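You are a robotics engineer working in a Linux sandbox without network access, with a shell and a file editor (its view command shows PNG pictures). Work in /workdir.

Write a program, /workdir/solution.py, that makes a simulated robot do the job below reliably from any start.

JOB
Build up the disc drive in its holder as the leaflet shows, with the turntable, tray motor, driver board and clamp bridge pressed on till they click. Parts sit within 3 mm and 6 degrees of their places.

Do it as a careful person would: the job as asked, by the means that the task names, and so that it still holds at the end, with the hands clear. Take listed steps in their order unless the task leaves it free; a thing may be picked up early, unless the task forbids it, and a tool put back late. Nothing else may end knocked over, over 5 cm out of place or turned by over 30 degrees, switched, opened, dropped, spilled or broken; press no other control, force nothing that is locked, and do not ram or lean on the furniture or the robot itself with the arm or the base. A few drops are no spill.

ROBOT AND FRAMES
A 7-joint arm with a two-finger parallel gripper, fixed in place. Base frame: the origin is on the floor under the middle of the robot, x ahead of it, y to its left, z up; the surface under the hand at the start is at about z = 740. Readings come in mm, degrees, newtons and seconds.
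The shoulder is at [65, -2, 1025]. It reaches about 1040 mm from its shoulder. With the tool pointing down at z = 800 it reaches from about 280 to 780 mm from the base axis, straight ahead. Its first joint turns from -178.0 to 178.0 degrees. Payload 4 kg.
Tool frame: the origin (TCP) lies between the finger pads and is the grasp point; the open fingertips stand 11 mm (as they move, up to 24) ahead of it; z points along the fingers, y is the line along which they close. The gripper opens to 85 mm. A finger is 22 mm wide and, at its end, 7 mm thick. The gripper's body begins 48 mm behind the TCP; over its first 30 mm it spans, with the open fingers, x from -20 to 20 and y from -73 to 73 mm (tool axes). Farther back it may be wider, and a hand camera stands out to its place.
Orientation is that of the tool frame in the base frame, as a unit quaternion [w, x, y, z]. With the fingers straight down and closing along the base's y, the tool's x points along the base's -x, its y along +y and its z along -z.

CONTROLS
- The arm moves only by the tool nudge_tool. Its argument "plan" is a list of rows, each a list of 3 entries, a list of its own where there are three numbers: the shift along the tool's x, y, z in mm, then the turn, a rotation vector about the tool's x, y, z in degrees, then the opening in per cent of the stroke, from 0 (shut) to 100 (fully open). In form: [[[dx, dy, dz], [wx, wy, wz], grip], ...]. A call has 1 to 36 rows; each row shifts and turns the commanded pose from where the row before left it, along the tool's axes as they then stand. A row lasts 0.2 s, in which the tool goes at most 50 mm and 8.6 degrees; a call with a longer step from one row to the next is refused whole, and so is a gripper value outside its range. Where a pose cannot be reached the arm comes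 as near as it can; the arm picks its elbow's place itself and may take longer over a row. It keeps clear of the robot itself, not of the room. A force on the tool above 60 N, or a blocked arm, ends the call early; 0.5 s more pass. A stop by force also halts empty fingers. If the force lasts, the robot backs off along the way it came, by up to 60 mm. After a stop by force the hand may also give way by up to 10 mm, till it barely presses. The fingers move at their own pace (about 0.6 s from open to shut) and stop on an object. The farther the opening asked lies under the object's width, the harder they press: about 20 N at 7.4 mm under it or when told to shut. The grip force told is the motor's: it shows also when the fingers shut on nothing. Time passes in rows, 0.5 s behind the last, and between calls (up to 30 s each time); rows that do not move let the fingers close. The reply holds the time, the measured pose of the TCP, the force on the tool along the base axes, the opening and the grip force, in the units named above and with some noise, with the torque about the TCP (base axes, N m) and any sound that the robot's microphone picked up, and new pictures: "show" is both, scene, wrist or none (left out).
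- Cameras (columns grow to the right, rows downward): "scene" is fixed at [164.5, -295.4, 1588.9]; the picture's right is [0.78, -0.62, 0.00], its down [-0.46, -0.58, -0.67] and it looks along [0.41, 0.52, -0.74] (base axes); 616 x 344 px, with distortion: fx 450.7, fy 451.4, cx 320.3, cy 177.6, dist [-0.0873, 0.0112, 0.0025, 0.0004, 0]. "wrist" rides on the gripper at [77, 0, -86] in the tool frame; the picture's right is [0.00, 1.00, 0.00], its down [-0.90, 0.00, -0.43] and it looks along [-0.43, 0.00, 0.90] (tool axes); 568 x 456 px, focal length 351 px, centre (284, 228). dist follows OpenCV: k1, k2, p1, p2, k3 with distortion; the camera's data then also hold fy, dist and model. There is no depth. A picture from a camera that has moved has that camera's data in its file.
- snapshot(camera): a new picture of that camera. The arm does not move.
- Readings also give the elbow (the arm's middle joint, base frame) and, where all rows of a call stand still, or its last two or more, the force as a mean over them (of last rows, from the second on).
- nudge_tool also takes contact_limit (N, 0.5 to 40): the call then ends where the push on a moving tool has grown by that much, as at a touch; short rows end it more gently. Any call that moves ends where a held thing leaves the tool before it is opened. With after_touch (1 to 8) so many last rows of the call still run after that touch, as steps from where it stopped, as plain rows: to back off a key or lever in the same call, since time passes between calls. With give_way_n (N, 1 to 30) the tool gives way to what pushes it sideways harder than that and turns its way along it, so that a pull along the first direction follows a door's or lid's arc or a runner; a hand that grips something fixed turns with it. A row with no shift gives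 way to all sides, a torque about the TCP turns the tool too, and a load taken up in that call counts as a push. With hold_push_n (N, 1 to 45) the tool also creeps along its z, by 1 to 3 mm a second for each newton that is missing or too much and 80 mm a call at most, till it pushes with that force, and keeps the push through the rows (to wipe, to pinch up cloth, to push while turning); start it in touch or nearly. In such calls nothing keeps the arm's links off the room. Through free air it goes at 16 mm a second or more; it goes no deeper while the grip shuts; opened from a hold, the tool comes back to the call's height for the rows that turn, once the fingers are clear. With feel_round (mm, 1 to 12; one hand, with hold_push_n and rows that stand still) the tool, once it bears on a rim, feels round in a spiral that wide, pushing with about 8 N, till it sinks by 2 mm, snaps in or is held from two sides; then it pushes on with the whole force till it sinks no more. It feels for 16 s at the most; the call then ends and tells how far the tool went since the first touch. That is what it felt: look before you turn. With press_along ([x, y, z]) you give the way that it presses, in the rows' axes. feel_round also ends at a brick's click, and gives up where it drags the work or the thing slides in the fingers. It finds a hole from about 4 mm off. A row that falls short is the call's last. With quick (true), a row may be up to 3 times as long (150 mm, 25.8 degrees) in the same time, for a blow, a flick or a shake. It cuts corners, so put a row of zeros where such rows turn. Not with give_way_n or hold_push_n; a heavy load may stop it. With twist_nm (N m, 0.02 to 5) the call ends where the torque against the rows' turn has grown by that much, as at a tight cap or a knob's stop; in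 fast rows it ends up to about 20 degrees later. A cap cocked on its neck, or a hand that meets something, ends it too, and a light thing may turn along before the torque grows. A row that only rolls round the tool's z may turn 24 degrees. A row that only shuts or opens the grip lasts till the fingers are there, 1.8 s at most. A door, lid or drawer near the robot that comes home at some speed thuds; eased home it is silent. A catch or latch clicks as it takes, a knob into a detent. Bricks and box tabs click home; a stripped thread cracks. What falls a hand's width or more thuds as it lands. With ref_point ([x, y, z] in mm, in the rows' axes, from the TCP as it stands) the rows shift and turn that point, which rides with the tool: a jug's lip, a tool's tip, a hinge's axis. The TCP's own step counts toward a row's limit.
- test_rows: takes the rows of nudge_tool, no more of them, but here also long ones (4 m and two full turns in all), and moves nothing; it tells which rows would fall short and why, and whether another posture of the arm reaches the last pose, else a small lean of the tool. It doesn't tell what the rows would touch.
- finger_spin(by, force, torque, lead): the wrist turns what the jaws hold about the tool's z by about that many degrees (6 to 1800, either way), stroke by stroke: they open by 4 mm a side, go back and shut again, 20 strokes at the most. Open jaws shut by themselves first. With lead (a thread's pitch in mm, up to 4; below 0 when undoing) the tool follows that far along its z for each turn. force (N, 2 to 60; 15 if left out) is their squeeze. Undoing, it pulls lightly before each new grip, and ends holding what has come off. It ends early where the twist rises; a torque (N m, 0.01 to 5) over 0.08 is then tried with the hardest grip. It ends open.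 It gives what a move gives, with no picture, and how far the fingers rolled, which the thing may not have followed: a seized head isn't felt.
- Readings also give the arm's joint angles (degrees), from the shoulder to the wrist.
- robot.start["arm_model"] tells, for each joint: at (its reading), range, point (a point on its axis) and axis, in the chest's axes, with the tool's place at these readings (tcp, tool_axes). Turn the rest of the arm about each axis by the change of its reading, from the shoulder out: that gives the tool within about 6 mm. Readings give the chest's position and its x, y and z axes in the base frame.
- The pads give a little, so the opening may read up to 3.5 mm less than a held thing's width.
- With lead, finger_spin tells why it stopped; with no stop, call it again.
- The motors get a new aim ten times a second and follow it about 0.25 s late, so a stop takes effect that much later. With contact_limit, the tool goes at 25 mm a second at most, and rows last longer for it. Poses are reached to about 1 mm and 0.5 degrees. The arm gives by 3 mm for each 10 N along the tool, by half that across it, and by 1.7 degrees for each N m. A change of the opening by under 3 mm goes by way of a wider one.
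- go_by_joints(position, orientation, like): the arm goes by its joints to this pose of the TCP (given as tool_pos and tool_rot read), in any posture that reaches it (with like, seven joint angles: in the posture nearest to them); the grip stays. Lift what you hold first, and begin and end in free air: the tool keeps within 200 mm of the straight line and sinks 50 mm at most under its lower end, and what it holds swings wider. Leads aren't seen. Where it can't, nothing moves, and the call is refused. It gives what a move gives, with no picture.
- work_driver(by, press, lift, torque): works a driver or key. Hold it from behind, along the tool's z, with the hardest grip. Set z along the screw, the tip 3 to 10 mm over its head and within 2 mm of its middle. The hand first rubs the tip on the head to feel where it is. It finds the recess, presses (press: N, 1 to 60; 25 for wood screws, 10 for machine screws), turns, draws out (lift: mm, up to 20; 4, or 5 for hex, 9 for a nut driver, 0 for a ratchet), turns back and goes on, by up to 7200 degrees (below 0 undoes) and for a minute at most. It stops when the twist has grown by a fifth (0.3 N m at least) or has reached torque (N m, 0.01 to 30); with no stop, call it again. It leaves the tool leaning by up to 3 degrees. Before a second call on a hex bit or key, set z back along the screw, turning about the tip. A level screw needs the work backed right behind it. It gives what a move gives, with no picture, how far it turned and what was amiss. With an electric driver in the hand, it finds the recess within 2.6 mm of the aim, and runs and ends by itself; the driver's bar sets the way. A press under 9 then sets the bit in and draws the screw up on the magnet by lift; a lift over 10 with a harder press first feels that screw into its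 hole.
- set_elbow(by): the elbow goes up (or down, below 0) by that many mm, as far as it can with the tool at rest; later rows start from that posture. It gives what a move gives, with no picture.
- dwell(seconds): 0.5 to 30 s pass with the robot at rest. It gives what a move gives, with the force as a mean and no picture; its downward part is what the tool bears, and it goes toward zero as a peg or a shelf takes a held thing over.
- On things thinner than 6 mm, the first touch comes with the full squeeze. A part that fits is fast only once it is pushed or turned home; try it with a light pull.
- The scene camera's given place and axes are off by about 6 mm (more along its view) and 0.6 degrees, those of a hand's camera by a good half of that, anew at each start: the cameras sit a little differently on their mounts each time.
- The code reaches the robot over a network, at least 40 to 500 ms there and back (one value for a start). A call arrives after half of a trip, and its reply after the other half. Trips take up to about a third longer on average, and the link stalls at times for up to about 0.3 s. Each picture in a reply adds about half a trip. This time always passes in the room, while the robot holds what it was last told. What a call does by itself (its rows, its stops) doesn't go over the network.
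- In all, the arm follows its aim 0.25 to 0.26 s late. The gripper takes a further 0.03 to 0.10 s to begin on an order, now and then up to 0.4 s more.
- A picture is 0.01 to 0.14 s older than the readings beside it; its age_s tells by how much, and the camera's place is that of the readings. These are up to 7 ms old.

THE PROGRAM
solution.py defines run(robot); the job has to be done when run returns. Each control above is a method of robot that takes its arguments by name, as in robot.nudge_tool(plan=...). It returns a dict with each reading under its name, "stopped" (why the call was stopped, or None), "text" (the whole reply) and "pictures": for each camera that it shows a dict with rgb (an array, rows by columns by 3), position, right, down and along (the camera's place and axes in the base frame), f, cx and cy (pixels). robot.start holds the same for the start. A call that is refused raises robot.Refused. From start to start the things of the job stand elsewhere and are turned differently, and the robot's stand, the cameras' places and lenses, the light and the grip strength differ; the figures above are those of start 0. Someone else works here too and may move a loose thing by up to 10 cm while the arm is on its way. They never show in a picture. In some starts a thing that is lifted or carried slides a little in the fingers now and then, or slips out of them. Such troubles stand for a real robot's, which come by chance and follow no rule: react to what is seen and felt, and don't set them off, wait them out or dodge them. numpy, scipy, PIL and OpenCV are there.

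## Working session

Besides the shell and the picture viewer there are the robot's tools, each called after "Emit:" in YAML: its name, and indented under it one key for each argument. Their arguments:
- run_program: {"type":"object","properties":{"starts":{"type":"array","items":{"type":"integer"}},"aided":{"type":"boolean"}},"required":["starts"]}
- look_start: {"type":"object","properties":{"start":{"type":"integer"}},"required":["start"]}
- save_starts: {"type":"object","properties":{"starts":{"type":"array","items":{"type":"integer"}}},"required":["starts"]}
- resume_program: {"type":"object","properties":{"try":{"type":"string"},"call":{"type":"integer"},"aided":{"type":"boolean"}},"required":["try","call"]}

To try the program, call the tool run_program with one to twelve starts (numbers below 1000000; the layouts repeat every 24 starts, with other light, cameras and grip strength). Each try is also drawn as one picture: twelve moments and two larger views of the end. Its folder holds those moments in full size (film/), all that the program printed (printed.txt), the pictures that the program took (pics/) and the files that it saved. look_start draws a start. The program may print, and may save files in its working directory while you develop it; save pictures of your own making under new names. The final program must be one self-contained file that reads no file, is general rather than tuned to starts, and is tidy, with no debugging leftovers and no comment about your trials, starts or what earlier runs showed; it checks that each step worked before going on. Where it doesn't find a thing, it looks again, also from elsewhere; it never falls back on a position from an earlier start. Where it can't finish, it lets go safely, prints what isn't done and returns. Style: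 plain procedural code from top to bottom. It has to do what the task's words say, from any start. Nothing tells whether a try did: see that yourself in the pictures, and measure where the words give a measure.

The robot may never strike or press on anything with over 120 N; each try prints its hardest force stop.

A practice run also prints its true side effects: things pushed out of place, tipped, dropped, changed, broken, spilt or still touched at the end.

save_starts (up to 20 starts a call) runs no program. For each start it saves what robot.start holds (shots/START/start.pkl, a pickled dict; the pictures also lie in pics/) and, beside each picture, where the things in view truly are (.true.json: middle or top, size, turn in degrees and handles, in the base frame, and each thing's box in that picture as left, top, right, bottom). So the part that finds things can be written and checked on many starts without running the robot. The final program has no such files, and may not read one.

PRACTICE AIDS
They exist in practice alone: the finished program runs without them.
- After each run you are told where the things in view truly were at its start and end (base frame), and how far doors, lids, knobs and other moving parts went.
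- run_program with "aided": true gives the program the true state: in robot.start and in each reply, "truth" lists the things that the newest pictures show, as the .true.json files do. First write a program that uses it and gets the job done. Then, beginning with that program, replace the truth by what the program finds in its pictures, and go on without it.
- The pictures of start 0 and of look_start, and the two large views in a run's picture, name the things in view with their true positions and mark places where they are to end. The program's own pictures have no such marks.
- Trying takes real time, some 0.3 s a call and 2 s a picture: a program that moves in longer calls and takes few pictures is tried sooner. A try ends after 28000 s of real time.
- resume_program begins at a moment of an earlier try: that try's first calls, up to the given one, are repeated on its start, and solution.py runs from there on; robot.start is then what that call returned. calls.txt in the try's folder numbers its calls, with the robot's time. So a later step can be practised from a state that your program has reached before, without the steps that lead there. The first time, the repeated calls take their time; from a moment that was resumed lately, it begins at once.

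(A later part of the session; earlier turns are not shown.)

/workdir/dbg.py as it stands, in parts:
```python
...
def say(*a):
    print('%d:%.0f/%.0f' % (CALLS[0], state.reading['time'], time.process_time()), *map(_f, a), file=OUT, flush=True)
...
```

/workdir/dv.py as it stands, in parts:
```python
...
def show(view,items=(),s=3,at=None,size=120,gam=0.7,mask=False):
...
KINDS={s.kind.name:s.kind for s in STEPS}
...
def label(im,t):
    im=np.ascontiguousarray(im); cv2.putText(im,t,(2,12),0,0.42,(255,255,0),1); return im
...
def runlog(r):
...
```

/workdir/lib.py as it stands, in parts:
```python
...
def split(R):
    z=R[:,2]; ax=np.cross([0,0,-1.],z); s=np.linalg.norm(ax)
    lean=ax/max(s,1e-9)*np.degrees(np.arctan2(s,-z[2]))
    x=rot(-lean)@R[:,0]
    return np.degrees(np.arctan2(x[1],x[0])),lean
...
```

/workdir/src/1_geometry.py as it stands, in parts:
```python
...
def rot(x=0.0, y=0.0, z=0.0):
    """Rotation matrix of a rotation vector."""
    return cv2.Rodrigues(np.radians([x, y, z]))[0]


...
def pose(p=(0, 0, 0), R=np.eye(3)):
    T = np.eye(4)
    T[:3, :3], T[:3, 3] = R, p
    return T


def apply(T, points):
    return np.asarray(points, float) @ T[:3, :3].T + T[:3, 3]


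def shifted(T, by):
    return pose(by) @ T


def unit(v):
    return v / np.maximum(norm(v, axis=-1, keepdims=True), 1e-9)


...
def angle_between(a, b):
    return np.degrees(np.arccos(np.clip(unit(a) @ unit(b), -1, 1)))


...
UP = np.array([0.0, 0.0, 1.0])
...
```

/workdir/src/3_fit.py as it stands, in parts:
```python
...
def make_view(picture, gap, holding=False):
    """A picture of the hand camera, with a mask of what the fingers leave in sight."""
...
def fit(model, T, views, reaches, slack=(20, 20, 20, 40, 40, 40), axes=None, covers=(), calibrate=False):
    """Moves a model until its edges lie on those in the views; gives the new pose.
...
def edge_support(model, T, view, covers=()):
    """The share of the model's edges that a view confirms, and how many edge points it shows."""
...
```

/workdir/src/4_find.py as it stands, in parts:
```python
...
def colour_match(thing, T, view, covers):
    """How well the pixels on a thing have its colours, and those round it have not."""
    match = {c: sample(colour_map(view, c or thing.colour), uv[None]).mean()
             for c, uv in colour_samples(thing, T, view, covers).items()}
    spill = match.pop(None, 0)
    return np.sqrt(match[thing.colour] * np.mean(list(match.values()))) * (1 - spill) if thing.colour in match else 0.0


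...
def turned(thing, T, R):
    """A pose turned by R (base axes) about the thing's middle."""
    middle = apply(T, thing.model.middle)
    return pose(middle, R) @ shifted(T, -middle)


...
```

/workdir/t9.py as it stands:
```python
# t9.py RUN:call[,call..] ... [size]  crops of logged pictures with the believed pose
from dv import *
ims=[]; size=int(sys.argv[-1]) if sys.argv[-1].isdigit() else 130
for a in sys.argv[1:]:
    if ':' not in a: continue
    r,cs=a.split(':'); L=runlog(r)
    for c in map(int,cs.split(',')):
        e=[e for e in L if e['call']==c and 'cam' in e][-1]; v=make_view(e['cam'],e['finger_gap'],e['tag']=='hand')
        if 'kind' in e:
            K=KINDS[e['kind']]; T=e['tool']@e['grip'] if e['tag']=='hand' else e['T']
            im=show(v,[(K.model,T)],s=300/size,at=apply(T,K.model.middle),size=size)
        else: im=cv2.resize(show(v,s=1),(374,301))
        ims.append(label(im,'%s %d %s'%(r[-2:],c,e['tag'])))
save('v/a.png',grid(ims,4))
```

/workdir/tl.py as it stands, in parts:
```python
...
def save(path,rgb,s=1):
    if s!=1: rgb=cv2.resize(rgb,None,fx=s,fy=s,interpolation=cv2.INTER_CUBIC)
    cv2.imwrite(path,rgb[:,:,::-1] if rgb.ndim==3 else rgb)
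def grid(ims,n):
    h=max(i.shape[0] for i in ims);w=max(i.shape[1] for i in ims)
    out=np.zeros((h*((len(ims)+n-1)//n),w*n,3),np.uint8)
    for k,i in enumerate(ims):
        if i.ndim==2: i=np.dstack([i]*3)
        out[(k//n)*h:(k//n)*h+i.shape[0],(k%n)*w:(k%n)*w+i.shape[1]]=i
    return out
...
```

View /workdir/runs/032_start100/film.png

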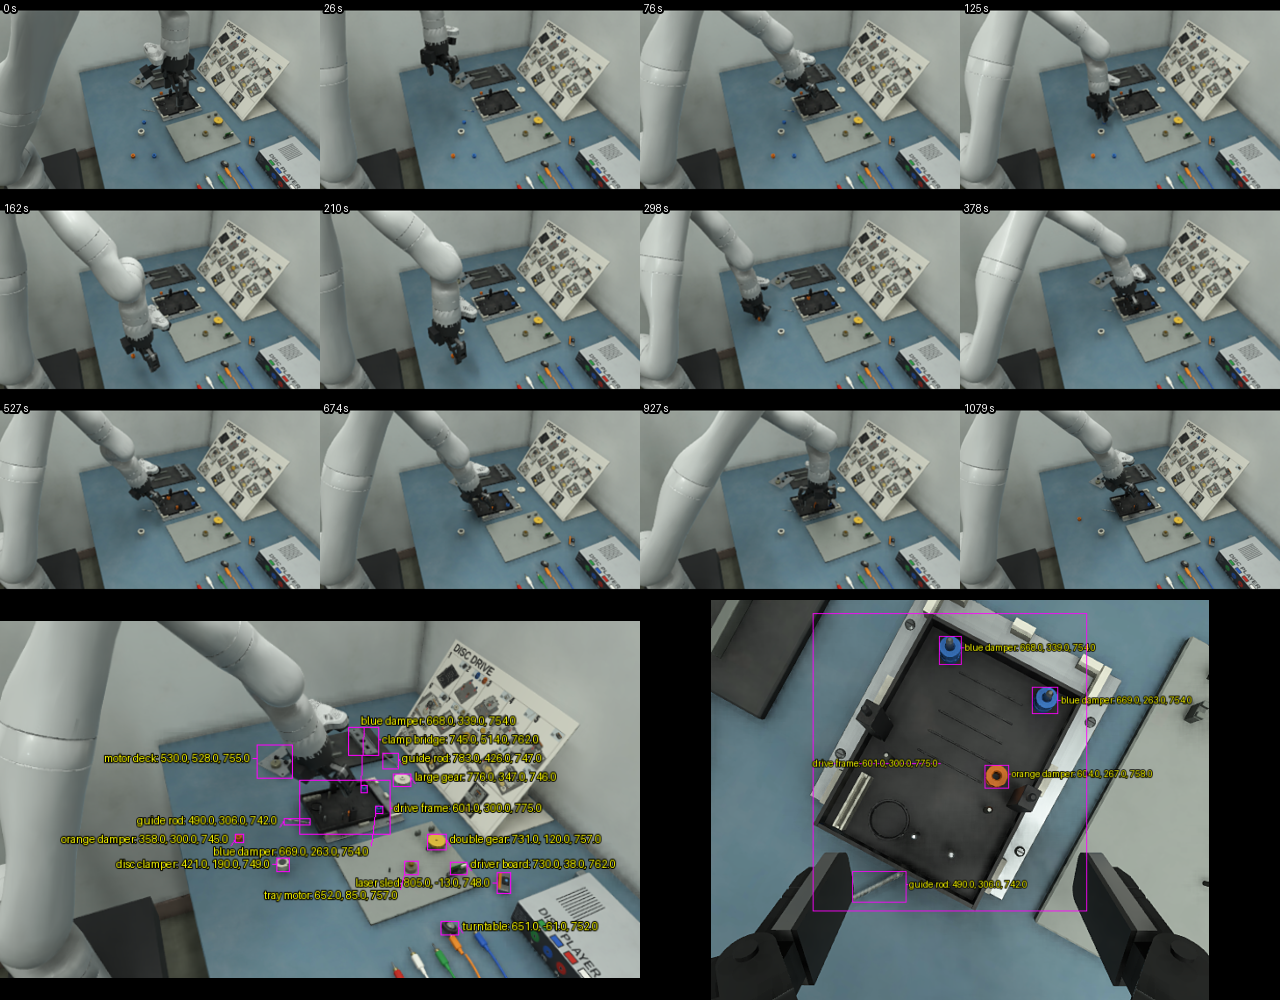

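```bash
cd /workdir; export OMP_NUM_THREADS=1 OPENBLAS_NUM_THREADS=1; python t9.py 032_start100:120,122,131,133,139,140,148,166 100; python - <<'E'
from dv import *
L=runlog('032_start100'); print([(e['call'],e['tag']) for e in L if 112<e['call']<190])
E
```

```text
[(114, 'before'), (120, 'hand'), (122, 'hand'), (132, 'released'), (133, 'seat'), (139, 'released'), (140, 'seat'), (143, 'view'), (144, 'view'), (145, 'view'), (146, 'view'), (147, 'view'), (148, 'found'), (149, 'before'), (159, 'view'), (160, 'view'), (161, 'found'), (162, 'before'), (172, 'view'), (173, 'view'), (174, 'found'), (175, 'before'), (178, 'view'), (179, 'view'), (180, 'found'), (181, 'before'), (187, 'hand')]Traceback (most recent call last):
  File "/workdir/t9.py", line 8, in <module>
    e=[e for e in L if e['call']==c and 'cam' in e][-1]; v=make_view(e['cam'],e['finger_gap'],e['tag']=='hand')
      ~~~~~~~~~~~~~~~~~~~~~~~~~~~~~~~~~~~~~~~~~~~~~^^^^
IndexError: list index out of range
```

```bash
cd /workdir; export OMP_NUM_THREADS=1 OPENBLAS_NUM_THREADS=1; python t9.py 032_start100:84,86,120,122,132,133,140,148 100; grep -h -A3 "NOTE slid" runs/0{29,31,32}*/say.txt | cut -c1-90 | grep -v "^--" | grep -E "slid|lowered|in hand"
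```

```text
144:404/102 NOTE slid 4.50 2.21
144:404/102 in hand 25.60 0.46 [-0.03  0.15  4.49]
149:410/102 lowered [0.99 0.74 2.02] [-0.6, -0.5, -0.3]
392:1080/330 NOTE slid 2.50 1.74
392:1080/330 in hand 36.20 0.53 [-0.   -0.01  2.51]
396:1086/330 lowered [ 0.26 -0.29  0.12] [0.1, 0.6, -0.3]
365:1061/321 NOTE slid 2.00 1.83
365:1061/321 in hand 35.90 0.75 [0.01 0.25 1.99]
369:1067/321 lowered [-0.32 -0.05 -0.22] [0.8, -0.1, 0.7]
122:329/63 NOTE slid 5.50 2.01
122:329/63 in hand 14.10 0.52 [0.   0.13 5.5 ]
127:336/63 lowered [ 0.55 -0.08 14.77] [0.1, -0.6, 0.8]
243:780/238 NOTE slid 4.00 1.72
243:780/238 in hand 14.90 0.58 [-0.    0.01  4.  ]
248:787/238 lowered [ 1.73  0.02 37.89] [-0.9, -0.7, 2.2]
```

View /workdir/v/a.png

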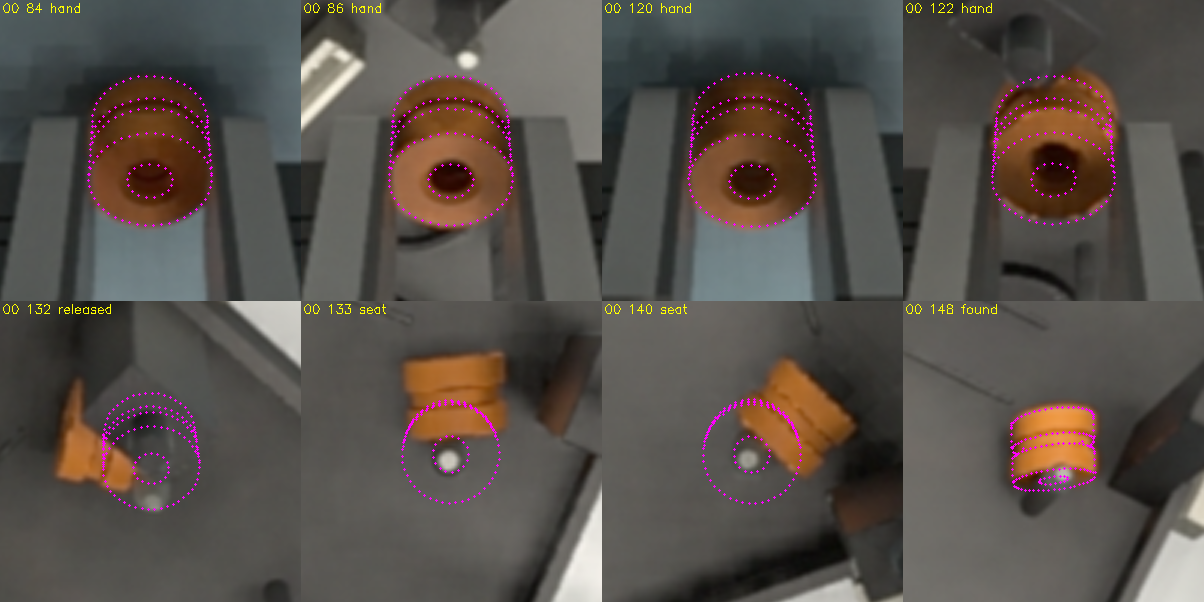

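```bash
cd /workdir; python - <<'E'
import glob,re,collections,numpy as np
D=collections.defaultdict(list)
for f in sorted(glob.glob('runs/0[23]*/say.txt')):
    if int(f[5:8])<26: continue
    key=None; L=open(f).read().split('\n')
    for i,l in enumerate(L):
        m=re.match(r'\S+ (\D+) (-?[\d.]+) \[.*?\] tilt ([\d.]+) cost (\S+) (\w+) (\S+)',l)
        if m: key=(m[1].split()[-1] if 'gear' not in m[1] else m[1],float(m[6])); cost=float(m[4])
        m=re.match(r'(\d+)\S+ shut (\S+) \[(.*)\]',l)
        if m and key:
            s=re.match(r'\S+ in hand \S+ (\S+)',L[i+1]); F=np.array(eval('['+m[3]+']'))
            if s: D[key].append((float(m[2])-key[1],float(s[1]),np.hypot(*F[:2]),f[5:-8]+':'+m[1],cost))
for k,v in sorted(D.items()):
    a=np.array([x[:3] for x in v]); print(k,len(v),'gap',np.sort(a[:,0])[[0,min(1,len(a)-1),-min(2,len(a)),-1]].round(1),'sup',np.sort(a[:,1])[:4],'F',np.sort(a[:,2])[-3:].round(1),[x[3] for x in v if x[1]<0.3 or x[0]>2.5])
E
./sm2.sh 032_start{96,105,106,108,109,112,113}
```

```text
('board', 36.0) 25 gap [-0.2 -0.2  0.8  0.9] sup [0.36 0.4  0.43 0.46] F [1.3 1.4 2.2] []
('bridge', 34.0) 26 gap [-0.1 -0.1  0.6  0.9] sup [0.51 0.51 0.55 0.56] F [1.2 1.3 1.4] []
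('clamper', 26.0) 26 gap [-0.7 -0.7  0.1  0.2] sup [0.37 0.59 0.6  0.62] F [1.  1.1 1.2] []
('damper', 10.9) 1 gap [4.9 4.9 4.9 4.9] sup [0.14] F [4.3] ['032_start100:187']
('damper', 14.6) 129 gap [-2.1 -0.9  0.6  0.6] sup [0.32 0.32 0.34 0.36] F [1.5 1.6 2.1] []
('deck', 26.0) 27 gap [-0.8 -0.7 -0.2 -0.1] sup [0.32 0.41 0.43 0.57] F [1.  1.2 1.2] []
('deck', 43.9) 2 gap [0.1 0.2 0.1 0.2] sup [0.77 0.83] F [0.4 0.6] []
('double gear', 34.0) 26 gap [-1.1 -0.5  0.9  0.9] sup [0.47 0.48 0.5  0.52] F [1.3 1.7 2.1] []
('large gear', 13.6) 28 gap [-0.6 -0.3  0.5  0.6] sup [0.43 0.48 0.49 0.5 ] F [1.5 1.5 1.7] []
('large gear', 38.0) 8 gap [-1.  -0.8  0.   0.2] sup [0.37 0.46 0.48 0.48] F [0.8 0.9 1.1] []
('motor', 23.8) 28 gap [-0.7 -0.7  0.4  0.6] sup [0.43 0.48 0.51 0.52] F [1.2 1.2 1.4] []
('rod', 4.0) 65 gap [-0.6 -0.4  0.4  0.4] sup [0.32 0.38 0.41 0.41] F [2.3 2.8 2.9] []
('sled', 21.6) 30 gap [0.  0.1 0.9 1.3] sup [0.45 0.46 0.48 0.5 ] F [1.2 1.4 1.6] []
('sled', 45.8) 2 gap [0.1 0.3 0.1 0.3] sup [0.52 0.66] F [1.  1.2] []
('turntable', 29.2) 27 gap [-0.8 -0.8  0.9  0.9] sup [0.5  0.51 0.57 0.6 ] F [0.9 0.9 0.9] []
== runs/032_start96
114 deck s.69 (568,534,764) t13 c3 seat l12>25 ok?0.84
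183 sled s.58 (603,204,752) t14 c4 ASIDE l8>8
263 motor s.48 (464,15,754) t25 c0 ASIDE l17>8
306 gear s.78 (518,95,758) t0 c1 seat l0>0 !307 double gear is no longer where it was seen
315 gear s.76 (582,55,760) t52 c1 ASIDE l27>25
attempts 19 416:1267/339 seated 0.77 0.56 [ 0.22 -0.56 0.14] [
== runs/032_start105
53 damper s.63 (657,53,747) t90 c6 ASIDE l25>35
88 damper s.86 (475,201,745) t0 c3 seat l0>0 p16 p1 ok?0.73
172 rod s.54 (514,-98,742) t0 c10 seat l35>35 dn1 ok?True
attempts 16 351:1100/329 seated 0.74 0.56 [ 0.04 -0.46 -0.04] 
== runs/032_start106
160 rod s.59 (620,14,750) t0 c0 seat l0>0 dn-1 EMPTY !168 guide rod is not between fingers
196 sled s.47 (604,-63,752) t25 c3 ASIDE l17>8
attempts 17 370:1133/427 seated 0.66 0.45 [0.18 0.4 0.27] [-0.
== runs/032_start108
80 damper s.81 (431,-136,745) t0 c3 seat l8>8 !82 ange damper is no longer where it was seen
130 deck s.71 (574,417,759) t7 c1 seat l7>0 ok?0.81
attempts 16 372:937/274 seated 0.72 0.54 [1.09 0.06 0.05] [ 0.
== runs/032_start109
54 damper s.65 (838,115,747) t90 c9 ASIDE l11>45
126 deck s.81 (594,480,761) t11 c4 seat l4>8 ok?0.86
149 rod s.97 (504,3,742) t0 c0 seat l0>0 dn-1 !162 guide rod is not between fingers ok?True
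206 rod s.28 (716,-168,742) t0 c6 seat l0>0 dn-1 p1 ok?False !224 guide rod is not seen in its seat ok?False
236 rod s.44 (719,185,769) t12 c0 seat l12>0 !237 guide rod is no longer where it was seen ok?False
246 rod s.45 (719,185,769) t11 c0 seat l11>0 p0 ok?True
296 turntable s.82 (455,95,746) t0 c0 seat l0>0 !298 turntable is no longer where it was seen
404 bridge s.64 (754,442,763) t2 c5 ASIDE l46>35
attempts 20 449:1325/481 seated 0.78 0.62 [-0.13 0.73 -0.04] [
== runs/032_start112
79 damper s.90 (477,276,745) t0 c3 seat l8>8 !91 orange damper is not between fingers
100 damper s.69 (738,-57,749) t34 c1 ASIDE l9>25
131 deck s.78 (528,535,762) t11 c4 seat l17>25 ok?0.83
154 rod s.58 (507,-12,747) t8 c0 seat l8>0 dn-4 ok?True
178 rod s.63 (640,122,750) t0 c0 seat l0>0 dn-1 !193 guide rod is not between fingers ok?True
attempts 16 371:981/356 seated 0.71 0.53 [-0.85 -0.01 0.2 ] [0
== runs/032_start113
116 deck s.64 (368,459,764) t18 c1 seat l18>0 dn0 ok?0.71
355 bridge s.46 (543,461,763) t8 c1 seat l8>0 p2 ok?0.70 P ok?0.63
attempts 15 398:1243/425 seated 0.64 0.48 [-0.1 0.66 0.34] [-0
```

```bash
cd /workdir; export OMP_NUM_THREADS=1 OPENBLAS_NUM_THREADS=1; grep -E "^(16[0-9]|17[0-9]|18[0-3]):" runs/032_start106/say.txt | cut -c1-140; grep -E "^(20[6-9]|21[0-9]|22[0-4]):" runs/032_start109/say.txt | cut -c1-140;  python - <<'E'
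from dv import *
for r,a,b in (('032_start106',158,184),('032_start109',200,240)):
    L=runlog(r); print([(e['call'],e['tag']) for e in L if a<e['call']<b])
E
ls runs/032_start106/pics | head -3; ls runs/032_start106/pics | wc -l
```

```text
160:489/183 guide rod 0.59 [619.81  13.91 749.91] tilt 0.00 cost 0.17 True 4 6 0 (66.04 [-0.  0.  0.]) (-0.02 [ 0.    0.01 -0.  ])
161:511/184 before grip 0.57
166:517/184 down True [ 0.09 -0.01 -0.54]
168:521/184 shut 0.10 [0.1, 0.0, 7.0]
168:521/184 MISHAP the guide rod is not between the fingers
174:534/203 guide rod 0.51 [625.21  11.24 749.91] tilt 0.00 cost 0.27 True 4 6 0 (-115.00 [-0.  0.  0.]) (-0.02 [ 0.    0.01 -0.  ])
175:558/203 before grip 0.65
178:562/203 down True [ 0.59 -0.64 -0.44]
180:566/203 shut 4.30 [-0.5, 0.1, 3.1]
180:566/203 in hand 4.30 0.53 [ 0.   -0.34  0.  ]
182:573/203 in hand 4.30 0.53 [-0.   -0.08 -0.  ]
206:630/250 guide rod 0.28 [ 716.42 -168.06  741.92] tilt 0.00 cost 5.59 True 4 3 0 (-101.15 [ 0.  0. -0.]) (-0.02 [ 0.    0.01 -0.  ])
207:652/250 before grip 0.20
212:658/250 down True [ 0.45  1.15 -0.55]
214:666/250 shut 4.10 [-1.1, -0.1, 4.7]
214:666/250 in hand 4.10 0.43 [-0.   0.1  0. ]
216:673/251 in hand 4.10 0.48 [ 0.   -0.17  0.  ]
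220:678/251 lowered [-0.35  0.39  1.23] [-0.6, -0.3, 1.3]
221:680/251 pushed 6 [-0.35  0.49  1.13] [-0.7, -2.2, 5.8]
224:687/251 seated False
224:687/251 MISHAP the guide rod is not seen in its seat
[(159, 'view'), (160, 'found'), (161, 'before'), (172, 'view'), (173, 'view'), (174, 'found'), (175, 'before'), (180, 'hand'), (182, 'hand')]
[(201, 'view'), (202, 'view'), (203, 'view'), (204, 'view'), (205, 'view'), (206, 'found'), (207, 'before'), (214, 'hand'), (216, 'hand'), (223, 'released'), (224, 'seat'), (226, 'released'), (227, 'seat'), (228, 'view'), (229, 'view'), (230, 'view'), (231, 'view'), (232, 'view'), (233, 'view'), (234, 'view'), (235, 'view'), (236, 'found'), (237, 'before'), (239, 'released')]
000_scene.json
000_scene.png
000_wrist.json
354
```

```bash
cd /workdir; export OMP_NUM_THREADS=1 OPENBLAS_NUM_THREADS=1; python t9.py 032_start106:160,161,174,175 032_start109:206,207,214,216,223,224,236 170; ls runs/032_start106/pics | sed -n 100,150p | tr '\n' ' '
```

```text
106_wrist.png 118_wrist.json 118_wrist.png 119_wrist.json 119_wrist.png 120_wrist.json 120_wrist.png 122_wrist.json 122_wrist.png 123_wrist.json 123_wrist.png 124_wrist.json 124_wrist.png 128_wrist.json 128_wrist.png 130_wrist.json 130_wrist.png 138_wrist.json 138_wrist.png 139_wrist.json 139_wrist.png 140_wrist.json 140_wrist.png 142_wrist.json 142_wrist.png 143_wrist.json 143_wrist.png 144_wrist.json 144_wrist.png 151_wrist.json 151_wrist.png 153_wrist.json 153_wrist.png 161_wrist.json 161_wrist.png 162_wrist.json 162_wrist.png 163_wrist.json 163_wrist.png 164_wrist.json 164_wrist.png 165_wrist.json 165_wrist.png 166_wrist.json 166_wrist.png 168_wrist.json 168_wrist.png 169_wrist.json 169_wrist.png 170_wrist.json 170_wrist.png 
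```

View /workdir/v/a.png

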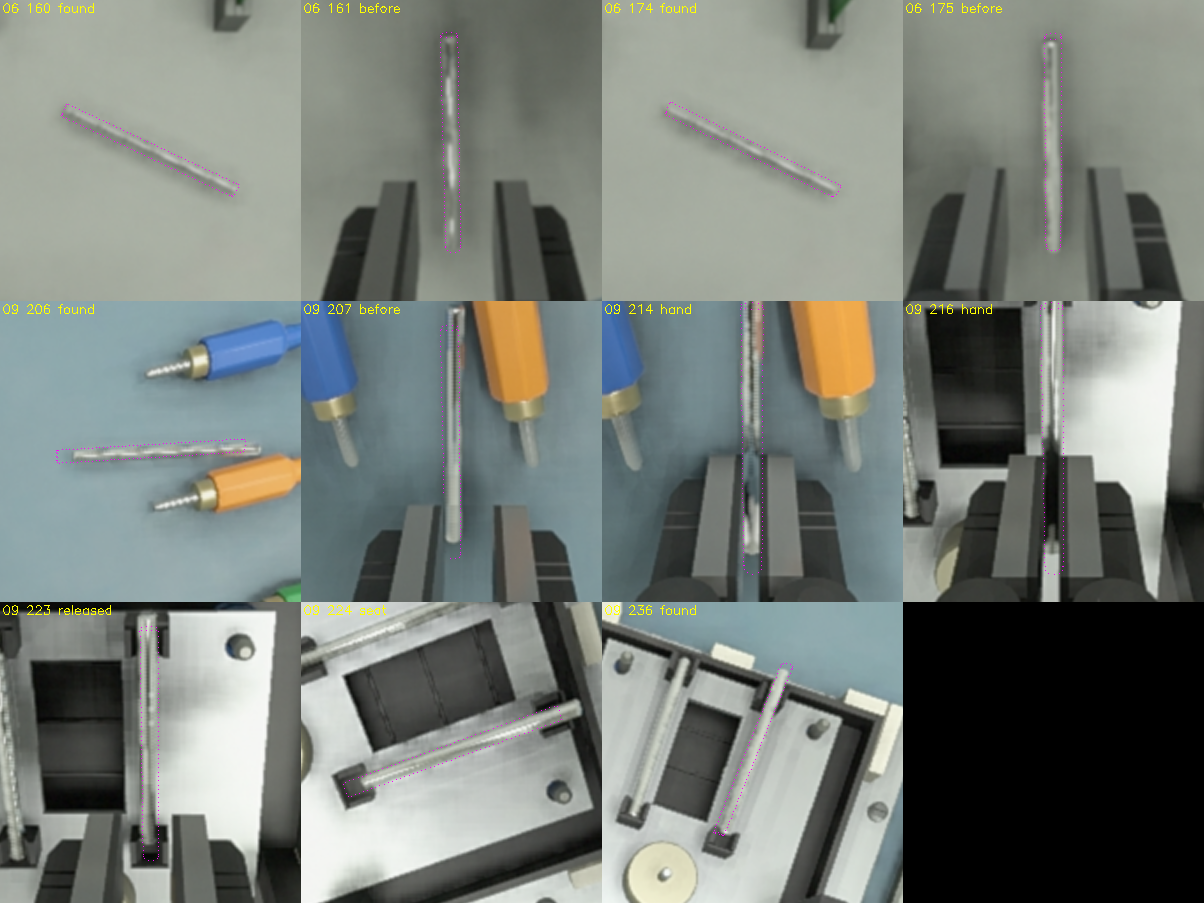

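```bash
cd /workdir; export OMP_NUM_THREADS=1 OPENBLAS_NUM_THREADS=1; cat > t44.py <<'E'
from dv import *
def lk(K,T,v): return edge_support(K.model,T,v)[0]*(colour_match(K,T,v,())+0.1)
ims=[]
for r in sys.argv[1:]:
    L=runlog(r); H=[e for e in L if e['tag']=='hand']; out=[]
    for a,b in zip(H,H[1:]):
        if b['call']-a['call']>4 or a['kind']=='guide rod': continue
        K=KINDS[a['kind']]; va,v=[make_view(e['cam'],e['finger_gap'],True) for e in (a,b)]; T=b['tool']@a['grip']
        y=b['tool'][:3,1]; x=unit(np.cross(UP,y)); z=np.cross(x,y); t=time.time()
        s0=lk(K,a['tool']@a['grip'],va)
        sl=[lk(K,shifted(T,s*z),v) for s in np.arange(-1,8.1,.5)]
        if max(sl[:5])>0.7*s0: out.append('%.2f'%(max(sl[:5])/s0)); continue
        best=max(((lk(K,P,v),p,s,d,P) for p in (-50,-40,-30,-20,-10,10,20,30,40,50) for s in range(0,9,2) for d in (-3,-1.5,0,1.5,3) for P in [shifted(turned(K,T,rot(*p*y)),s*z+d*x)]),key=lambda q:q[0])
        P=fit(K.model,best[4],[v],(3,2,1.5),(2,.3,2,.3,10,.5),pose(apply(best[4],K.model.middle),np.c_[x,y,z]))
        print(r,b['call'],K.name,'pick %.2f now %.2f slid %.2f (%.1f) turned %.2f'%(s0,max(sl[:5]),max(sl),np.argmax(sl)/2-1,best[0]),best[1:4],'fit %.2f'%lk(K,P,v),'%.0f deg %.1fs'%(angle_between(P[:3,2],T[:3,2]),time.time()-t))
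        if max(sl)>1.25*max(sl[:5]): ims.append(label(show(v,[(K.model,P)],s=2.5,at=apply(P,K.model.middle),size=120),str(b['call'])))
    print(r,sorted(out)[:4])
save('v/a.png',grid(ims,5))
E
python t44.py 032_start{100,96,105,106,108,109,112,113} 031_start{107,114} 029_start{73,76,80,81,85,86,87,88}
```

```text
032_start100 122 orange damper pick 0.53 now 0.19 slid 0.38 (5.5) turned 0.46 (-10, 4, 3) fit 0.55 10 deg 1.4s
032_start100 ['0.97', '1.00', '1.00', '1.20']
032_start96 233 turntable pick 0.47 now 0.24 slid 0.24 (1.0) turned 0.19 (-10, 2, -1.5) fit 0.20 8 deg 1.6s
032_start96 254 large gear pick 0.18 now 0.12 slid 0.12 (-0.5) turned 0.10 (-10, 2, -3) fit 0.11 9 deg 1.4s
032_start96 362 driver board pick 0.35 now 0.19 slid 0.19 (-0.5) turned 0.17 (20, 0, 3) fit 0.18 20 deg 1.8s
032_start96 382 clamp bridge pick 0.63 now 0.40 slid 0.40 (0.0) turned 0.29 (-10, 2, 0) fit 0.33 9 deg 2.1s
032_start96 410 disc clamper pick 0.37 now 0.25 slid 0.25 (0.0) turned 0.17 (-10, 0, 0) fit 0.17 10 deg 1.8s
032_start96 ['0.78', '0.87', '0.92', '0.98']
032_start105 203 laser sled pick 0.52 now 0.36 slid 0.36 (-0.5) turned 0.33 (-10, 0, 0) fit 0.35 9 deg 1.9s
032_start105 229 turntable pick 0.46 now 0.25 slid 0.25 (-0.5) turned 0.18 (10, 4, -1.5) fit 0.21 7 deg 1.4s
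032_start105 247 large gear pick 0.22 now 0.14 slid 0.14 (-0.5) turned 0.10 (-20, 8, -3) fit 0.10 19 deg 1.3s
032_start105 ['0.81', '0.85', '0.87', '0.87']
032_start106 ['0.72', '0.73', '0.74', '0.81']
032_start108 139 motor deck pick 0.61 now 0.33 slid 0.33 (-1.0) turned 0.31 (-10, 0, -1.5) fit 0.35 10 deg 1.9s
032_start108 239 turntable pick 0.42 now 0.20 slid 0.20 (0.0) turned 0.16 (10, 2, 0) fit 0.17 8 deg 1.5s
032_start108 259 large gear pick 0.19 now 0.10 slid 0.10 (0.0) turned 0.08 (-20, 8, -3) fit 0.08 20 deg 1.5s
032_start108 347 clamp bridge pick 0.64 now 0.35 slid 0.35 (0.5) turned 0.26 (10, 0, 1.5) fit 0.27 9 deg 1.9s
032_start108 367 disc clamper pick 0.32 now 0.15 slid 0.15 (0.0) turned 0.10 (-10, 0, 0) fit 0.11 10 deg 1.9s
032_start108 ['0.82', '0.92', '0.93', '1.07']
032_start109 317 turntable pick 0.43 now 0.26 slid 0.26 (0.0) turned 0.18 (10, 4, -1.5) fit 0.20 8 deg 1.6s
032_start109 424 clamp bridge pick 0.67 now 0.35 slid 0.35 (3.0) turned 0.31 (10, 0, 1.5) fit 0.32 10 deg 1.9s
032_start109 ['0.82', '0.89', '0.89', '0.91']
032_start112 237 turntable pick 0.45 now 0.17 slid 0.17 (0.5) turned 0.14 (-10, 4, -1.5) fit 0.16 8 deg 1.7s
032_start112 343 clamp bridge pick 0.57 now 0.38 slid 0.39 (1.5) turned 0.29 (-10, 2, 0) fit 0.30 9 deg 1.9s
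032_start112 363 disc clamper pick 0.42 now 0.22 slid 0.22 (0.0) turned 0.15 (10, 0, 0) fit 0.15 8 deg 1.8s
032_start112 ['0.75', '0.83', '0.91', '0.97']
032_start113 260 turntable pick 0.35 now 0.19 slid 0.19 (0.0) turned 0.13 (10, 4, -1.5) fit 0.15 8 deg 1.4s
032_start113 280 large gear pick 0.17 now 0.11 slid 0.11 (0.0) turned 0.08 (-40, 8, -1.5) fit 0.10 40 deg 1.6s
032_start113 364 clamp bridge pick 0.42 now 0.29 slid 0.29 (-0.5) turned 0.30 (-10, 2, 0) fit 0.33 9 deg 1.7s
032_start113 390 disc clamper pick 0.33 now 0.15 slid 0.15 (0.5) turned 0.12 (10, 0, 0) fit 0.14 9 deg 1.8s
032_start113 ['0.73', '0.86', '0.90', '0.94']
031_start107 65 blue damper pick 0.41 now 0.25 slid 0.25 (0.5) turned 0.24 (-10, 0, 0) fit 0.31 10 deg 1.2s
031_start107 283 turntable pick 0.41 now 0.17 slid 0.17 (0.5) turned 0.12 (-40, 0, 1.5) fit 0.13 39 deg 1.6s
031_start107 408 clamp bridge pick 0.52 now 0.27 slid 0.27 (0.5) turned 0.21 (10, 4, 1.5) fit 0.21 10 deg 1.8s
031_start107 ['0.71', '0.78', '0.84', '0.88']
031_start114 306 large gear pick 0.20 now 0.11 slid 0.11 (0.0) turned 0.09 (-40, 0, -3) fit 0.09 39 deg 1.4s
031_start114 365 driver board pick 0.15 now 0.10 slid 0.18 (2.0) turned 0.17 (30, 6, 3) fit 0.18 29 deg 1.6s
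031_start114 384 clamp bridge pick 0.66 now 0.43 slid 0.43 (1.0) turned 0.31 (10, 4, 1.5) fit 0.32 9 deg 2.1s
031_start114 ['0.89', '0.94', '0.95', '0.98']
029_start73 311 turntable pick 0.52 now 0.26 slid 0.26 (-0.5) turned 0.19 (10, 4, -1.5) fit 0.21 8 deg 1.1s
029_start73 331 large gear pick 0.25 now 0.13 slid 0.13 (0.5) turned 0.10 (-10, 4, -3) fit 0.11 8 deg 1.5s
029_start73 ['0.78', '0.78', '0.79', '0.87']
029_start76 ['0.71', '0.73', '0.97', '1.12']
029_start80 144 motor deck pick 0.62 now 0.19 slid 0.41 (4.5) turned 0.41 (-10, 8, -1.5) fit 0.46 10 deg 1.7s
029_start80 238 turntable pick 0.35 now 0.25 slid 0.25 (-0.5) turned 0.17 (10, 0, 0) fit 0.18 11 deg 1.1s
029_start80 395 clamp bridge pick 0.83 now 0.48 slid 0.48 (0.0) turned 0.29 (10, 2, 1.5) fit 0.31 9 deg 1.3s
029_start80 ['0.84', '0.85', '1.07', '1.07']
029_start81 804 turntable pick 0.45 now 0.21 slid 0.21 (0.0) turned 0.15 (10, 4, -1.5) fit 0.17 8 deg 1.5s
029_start81 825 large gear pick 0.18 now 0.12 slid 0.12 (-1.0) turned 0.09 (-20, 8, -3) fit 0.10 20 deg 1.2s
029_start81 ['0.70', '0.71', '0.81', '0.84']
029_start85 342 turntable pick 0.39 now 0.23 slid 0.23 (-0.5) turned 0.14 (-50, 2, 0) fit 0.15 50 deg 1.5s
029_start85 446 clamp bridge pick 0.70 now 0.37 slid 0.37 (1.0) turned 0.29 (10, 4, 0) fit 0.30 9 deg 1.8s
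029_start85 ['0.77', '0.80', '0.87', '0.88']
029_start86 ['0.70', '0.73', '0.76', '0.79']
029_start87 283 turntable pick 0.37 now 0.26 slid 0.26 (-0.5) turned 0.18 (-10, 0, -1.5) fit 0.19 9 deg 1.5s
029_start87 360 driver board pick 0.36 now 0.16 slid 0.16 (-0.5) turned 0.16 (30, 4, 3) fit 0.16 30 deg 1.1s
029_start87 375 clamp bridge pick 0.73 now 0.37 slid 0.37 (0.0) turned 0.23 (-10, 8, -1.5) fit 0.25 10 deg 2.0s
029_start87 ['0.81', '0.90', '0.99', '1.01']
029_start88 254 turntable pick 0.41 now 0.15 slid 0.15 (0.0) turned 0.12 (-10, 2, -1.5) fit 0.13 10 deg 1.6s
029_start88 289 large gear pick 0.50 now 0.06 slid 0.06 (0.0) turned 0.05 (10, 0, -1.5) fit 0.06 10 deg 1.3s
029_start88 305 large gear pick 0.52 now 0.06 slid 0.06 (-0.5) turned 0.06 (10, 0, -1.5) fit 0.06 10 deg 1.4s
029_start88 320 large gear pick 0.52 now 0.06 slid 0.06 (0.0) turned 0.06 (10, 0, -1.5) fit 0.07 8 deg 1.4s
029_start88 333 large gear pick 0.50 now 0.05 slid 0.05 (0.0) turned 0.05 (-10, 0, 3) fit 0.06 8 deg 1.4s
029_start88 349 large gear pick 0.47 now 0.06 slid 0.06 (0.0) turned 0.05 (10, 0, -1.5) fit 0.06 10 deg 1.4s
029_start88 364 large gear pick 0.47 now 0.05 slid 0.05 (0.0) turned 0.06 (10, 0, -1.5) fit 0.06 10 deg 1.4s
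029_start88 377 large gear pick 0.44 now 0.06 slid 0.06 (0.0) turned 0.06 (10, 0, -1.5) fit 0.07 10 deg 1.5s
029_start88 525 clamp bridge pick 0.64 now 0.30 slid 0.32 (2.0) turned 0.28 (-20, 2, 3) fit 0.30 19 deg 1.6s
029_start88 545 disc clamper pick 0.43 now 0.22 slid 0.22 (-0.5) turned 0.17 (10, 0, 0) fit 0.20 8 deg 1.9s
029_start88 ['0.76', '0.85', '0.87', '1.07']
```

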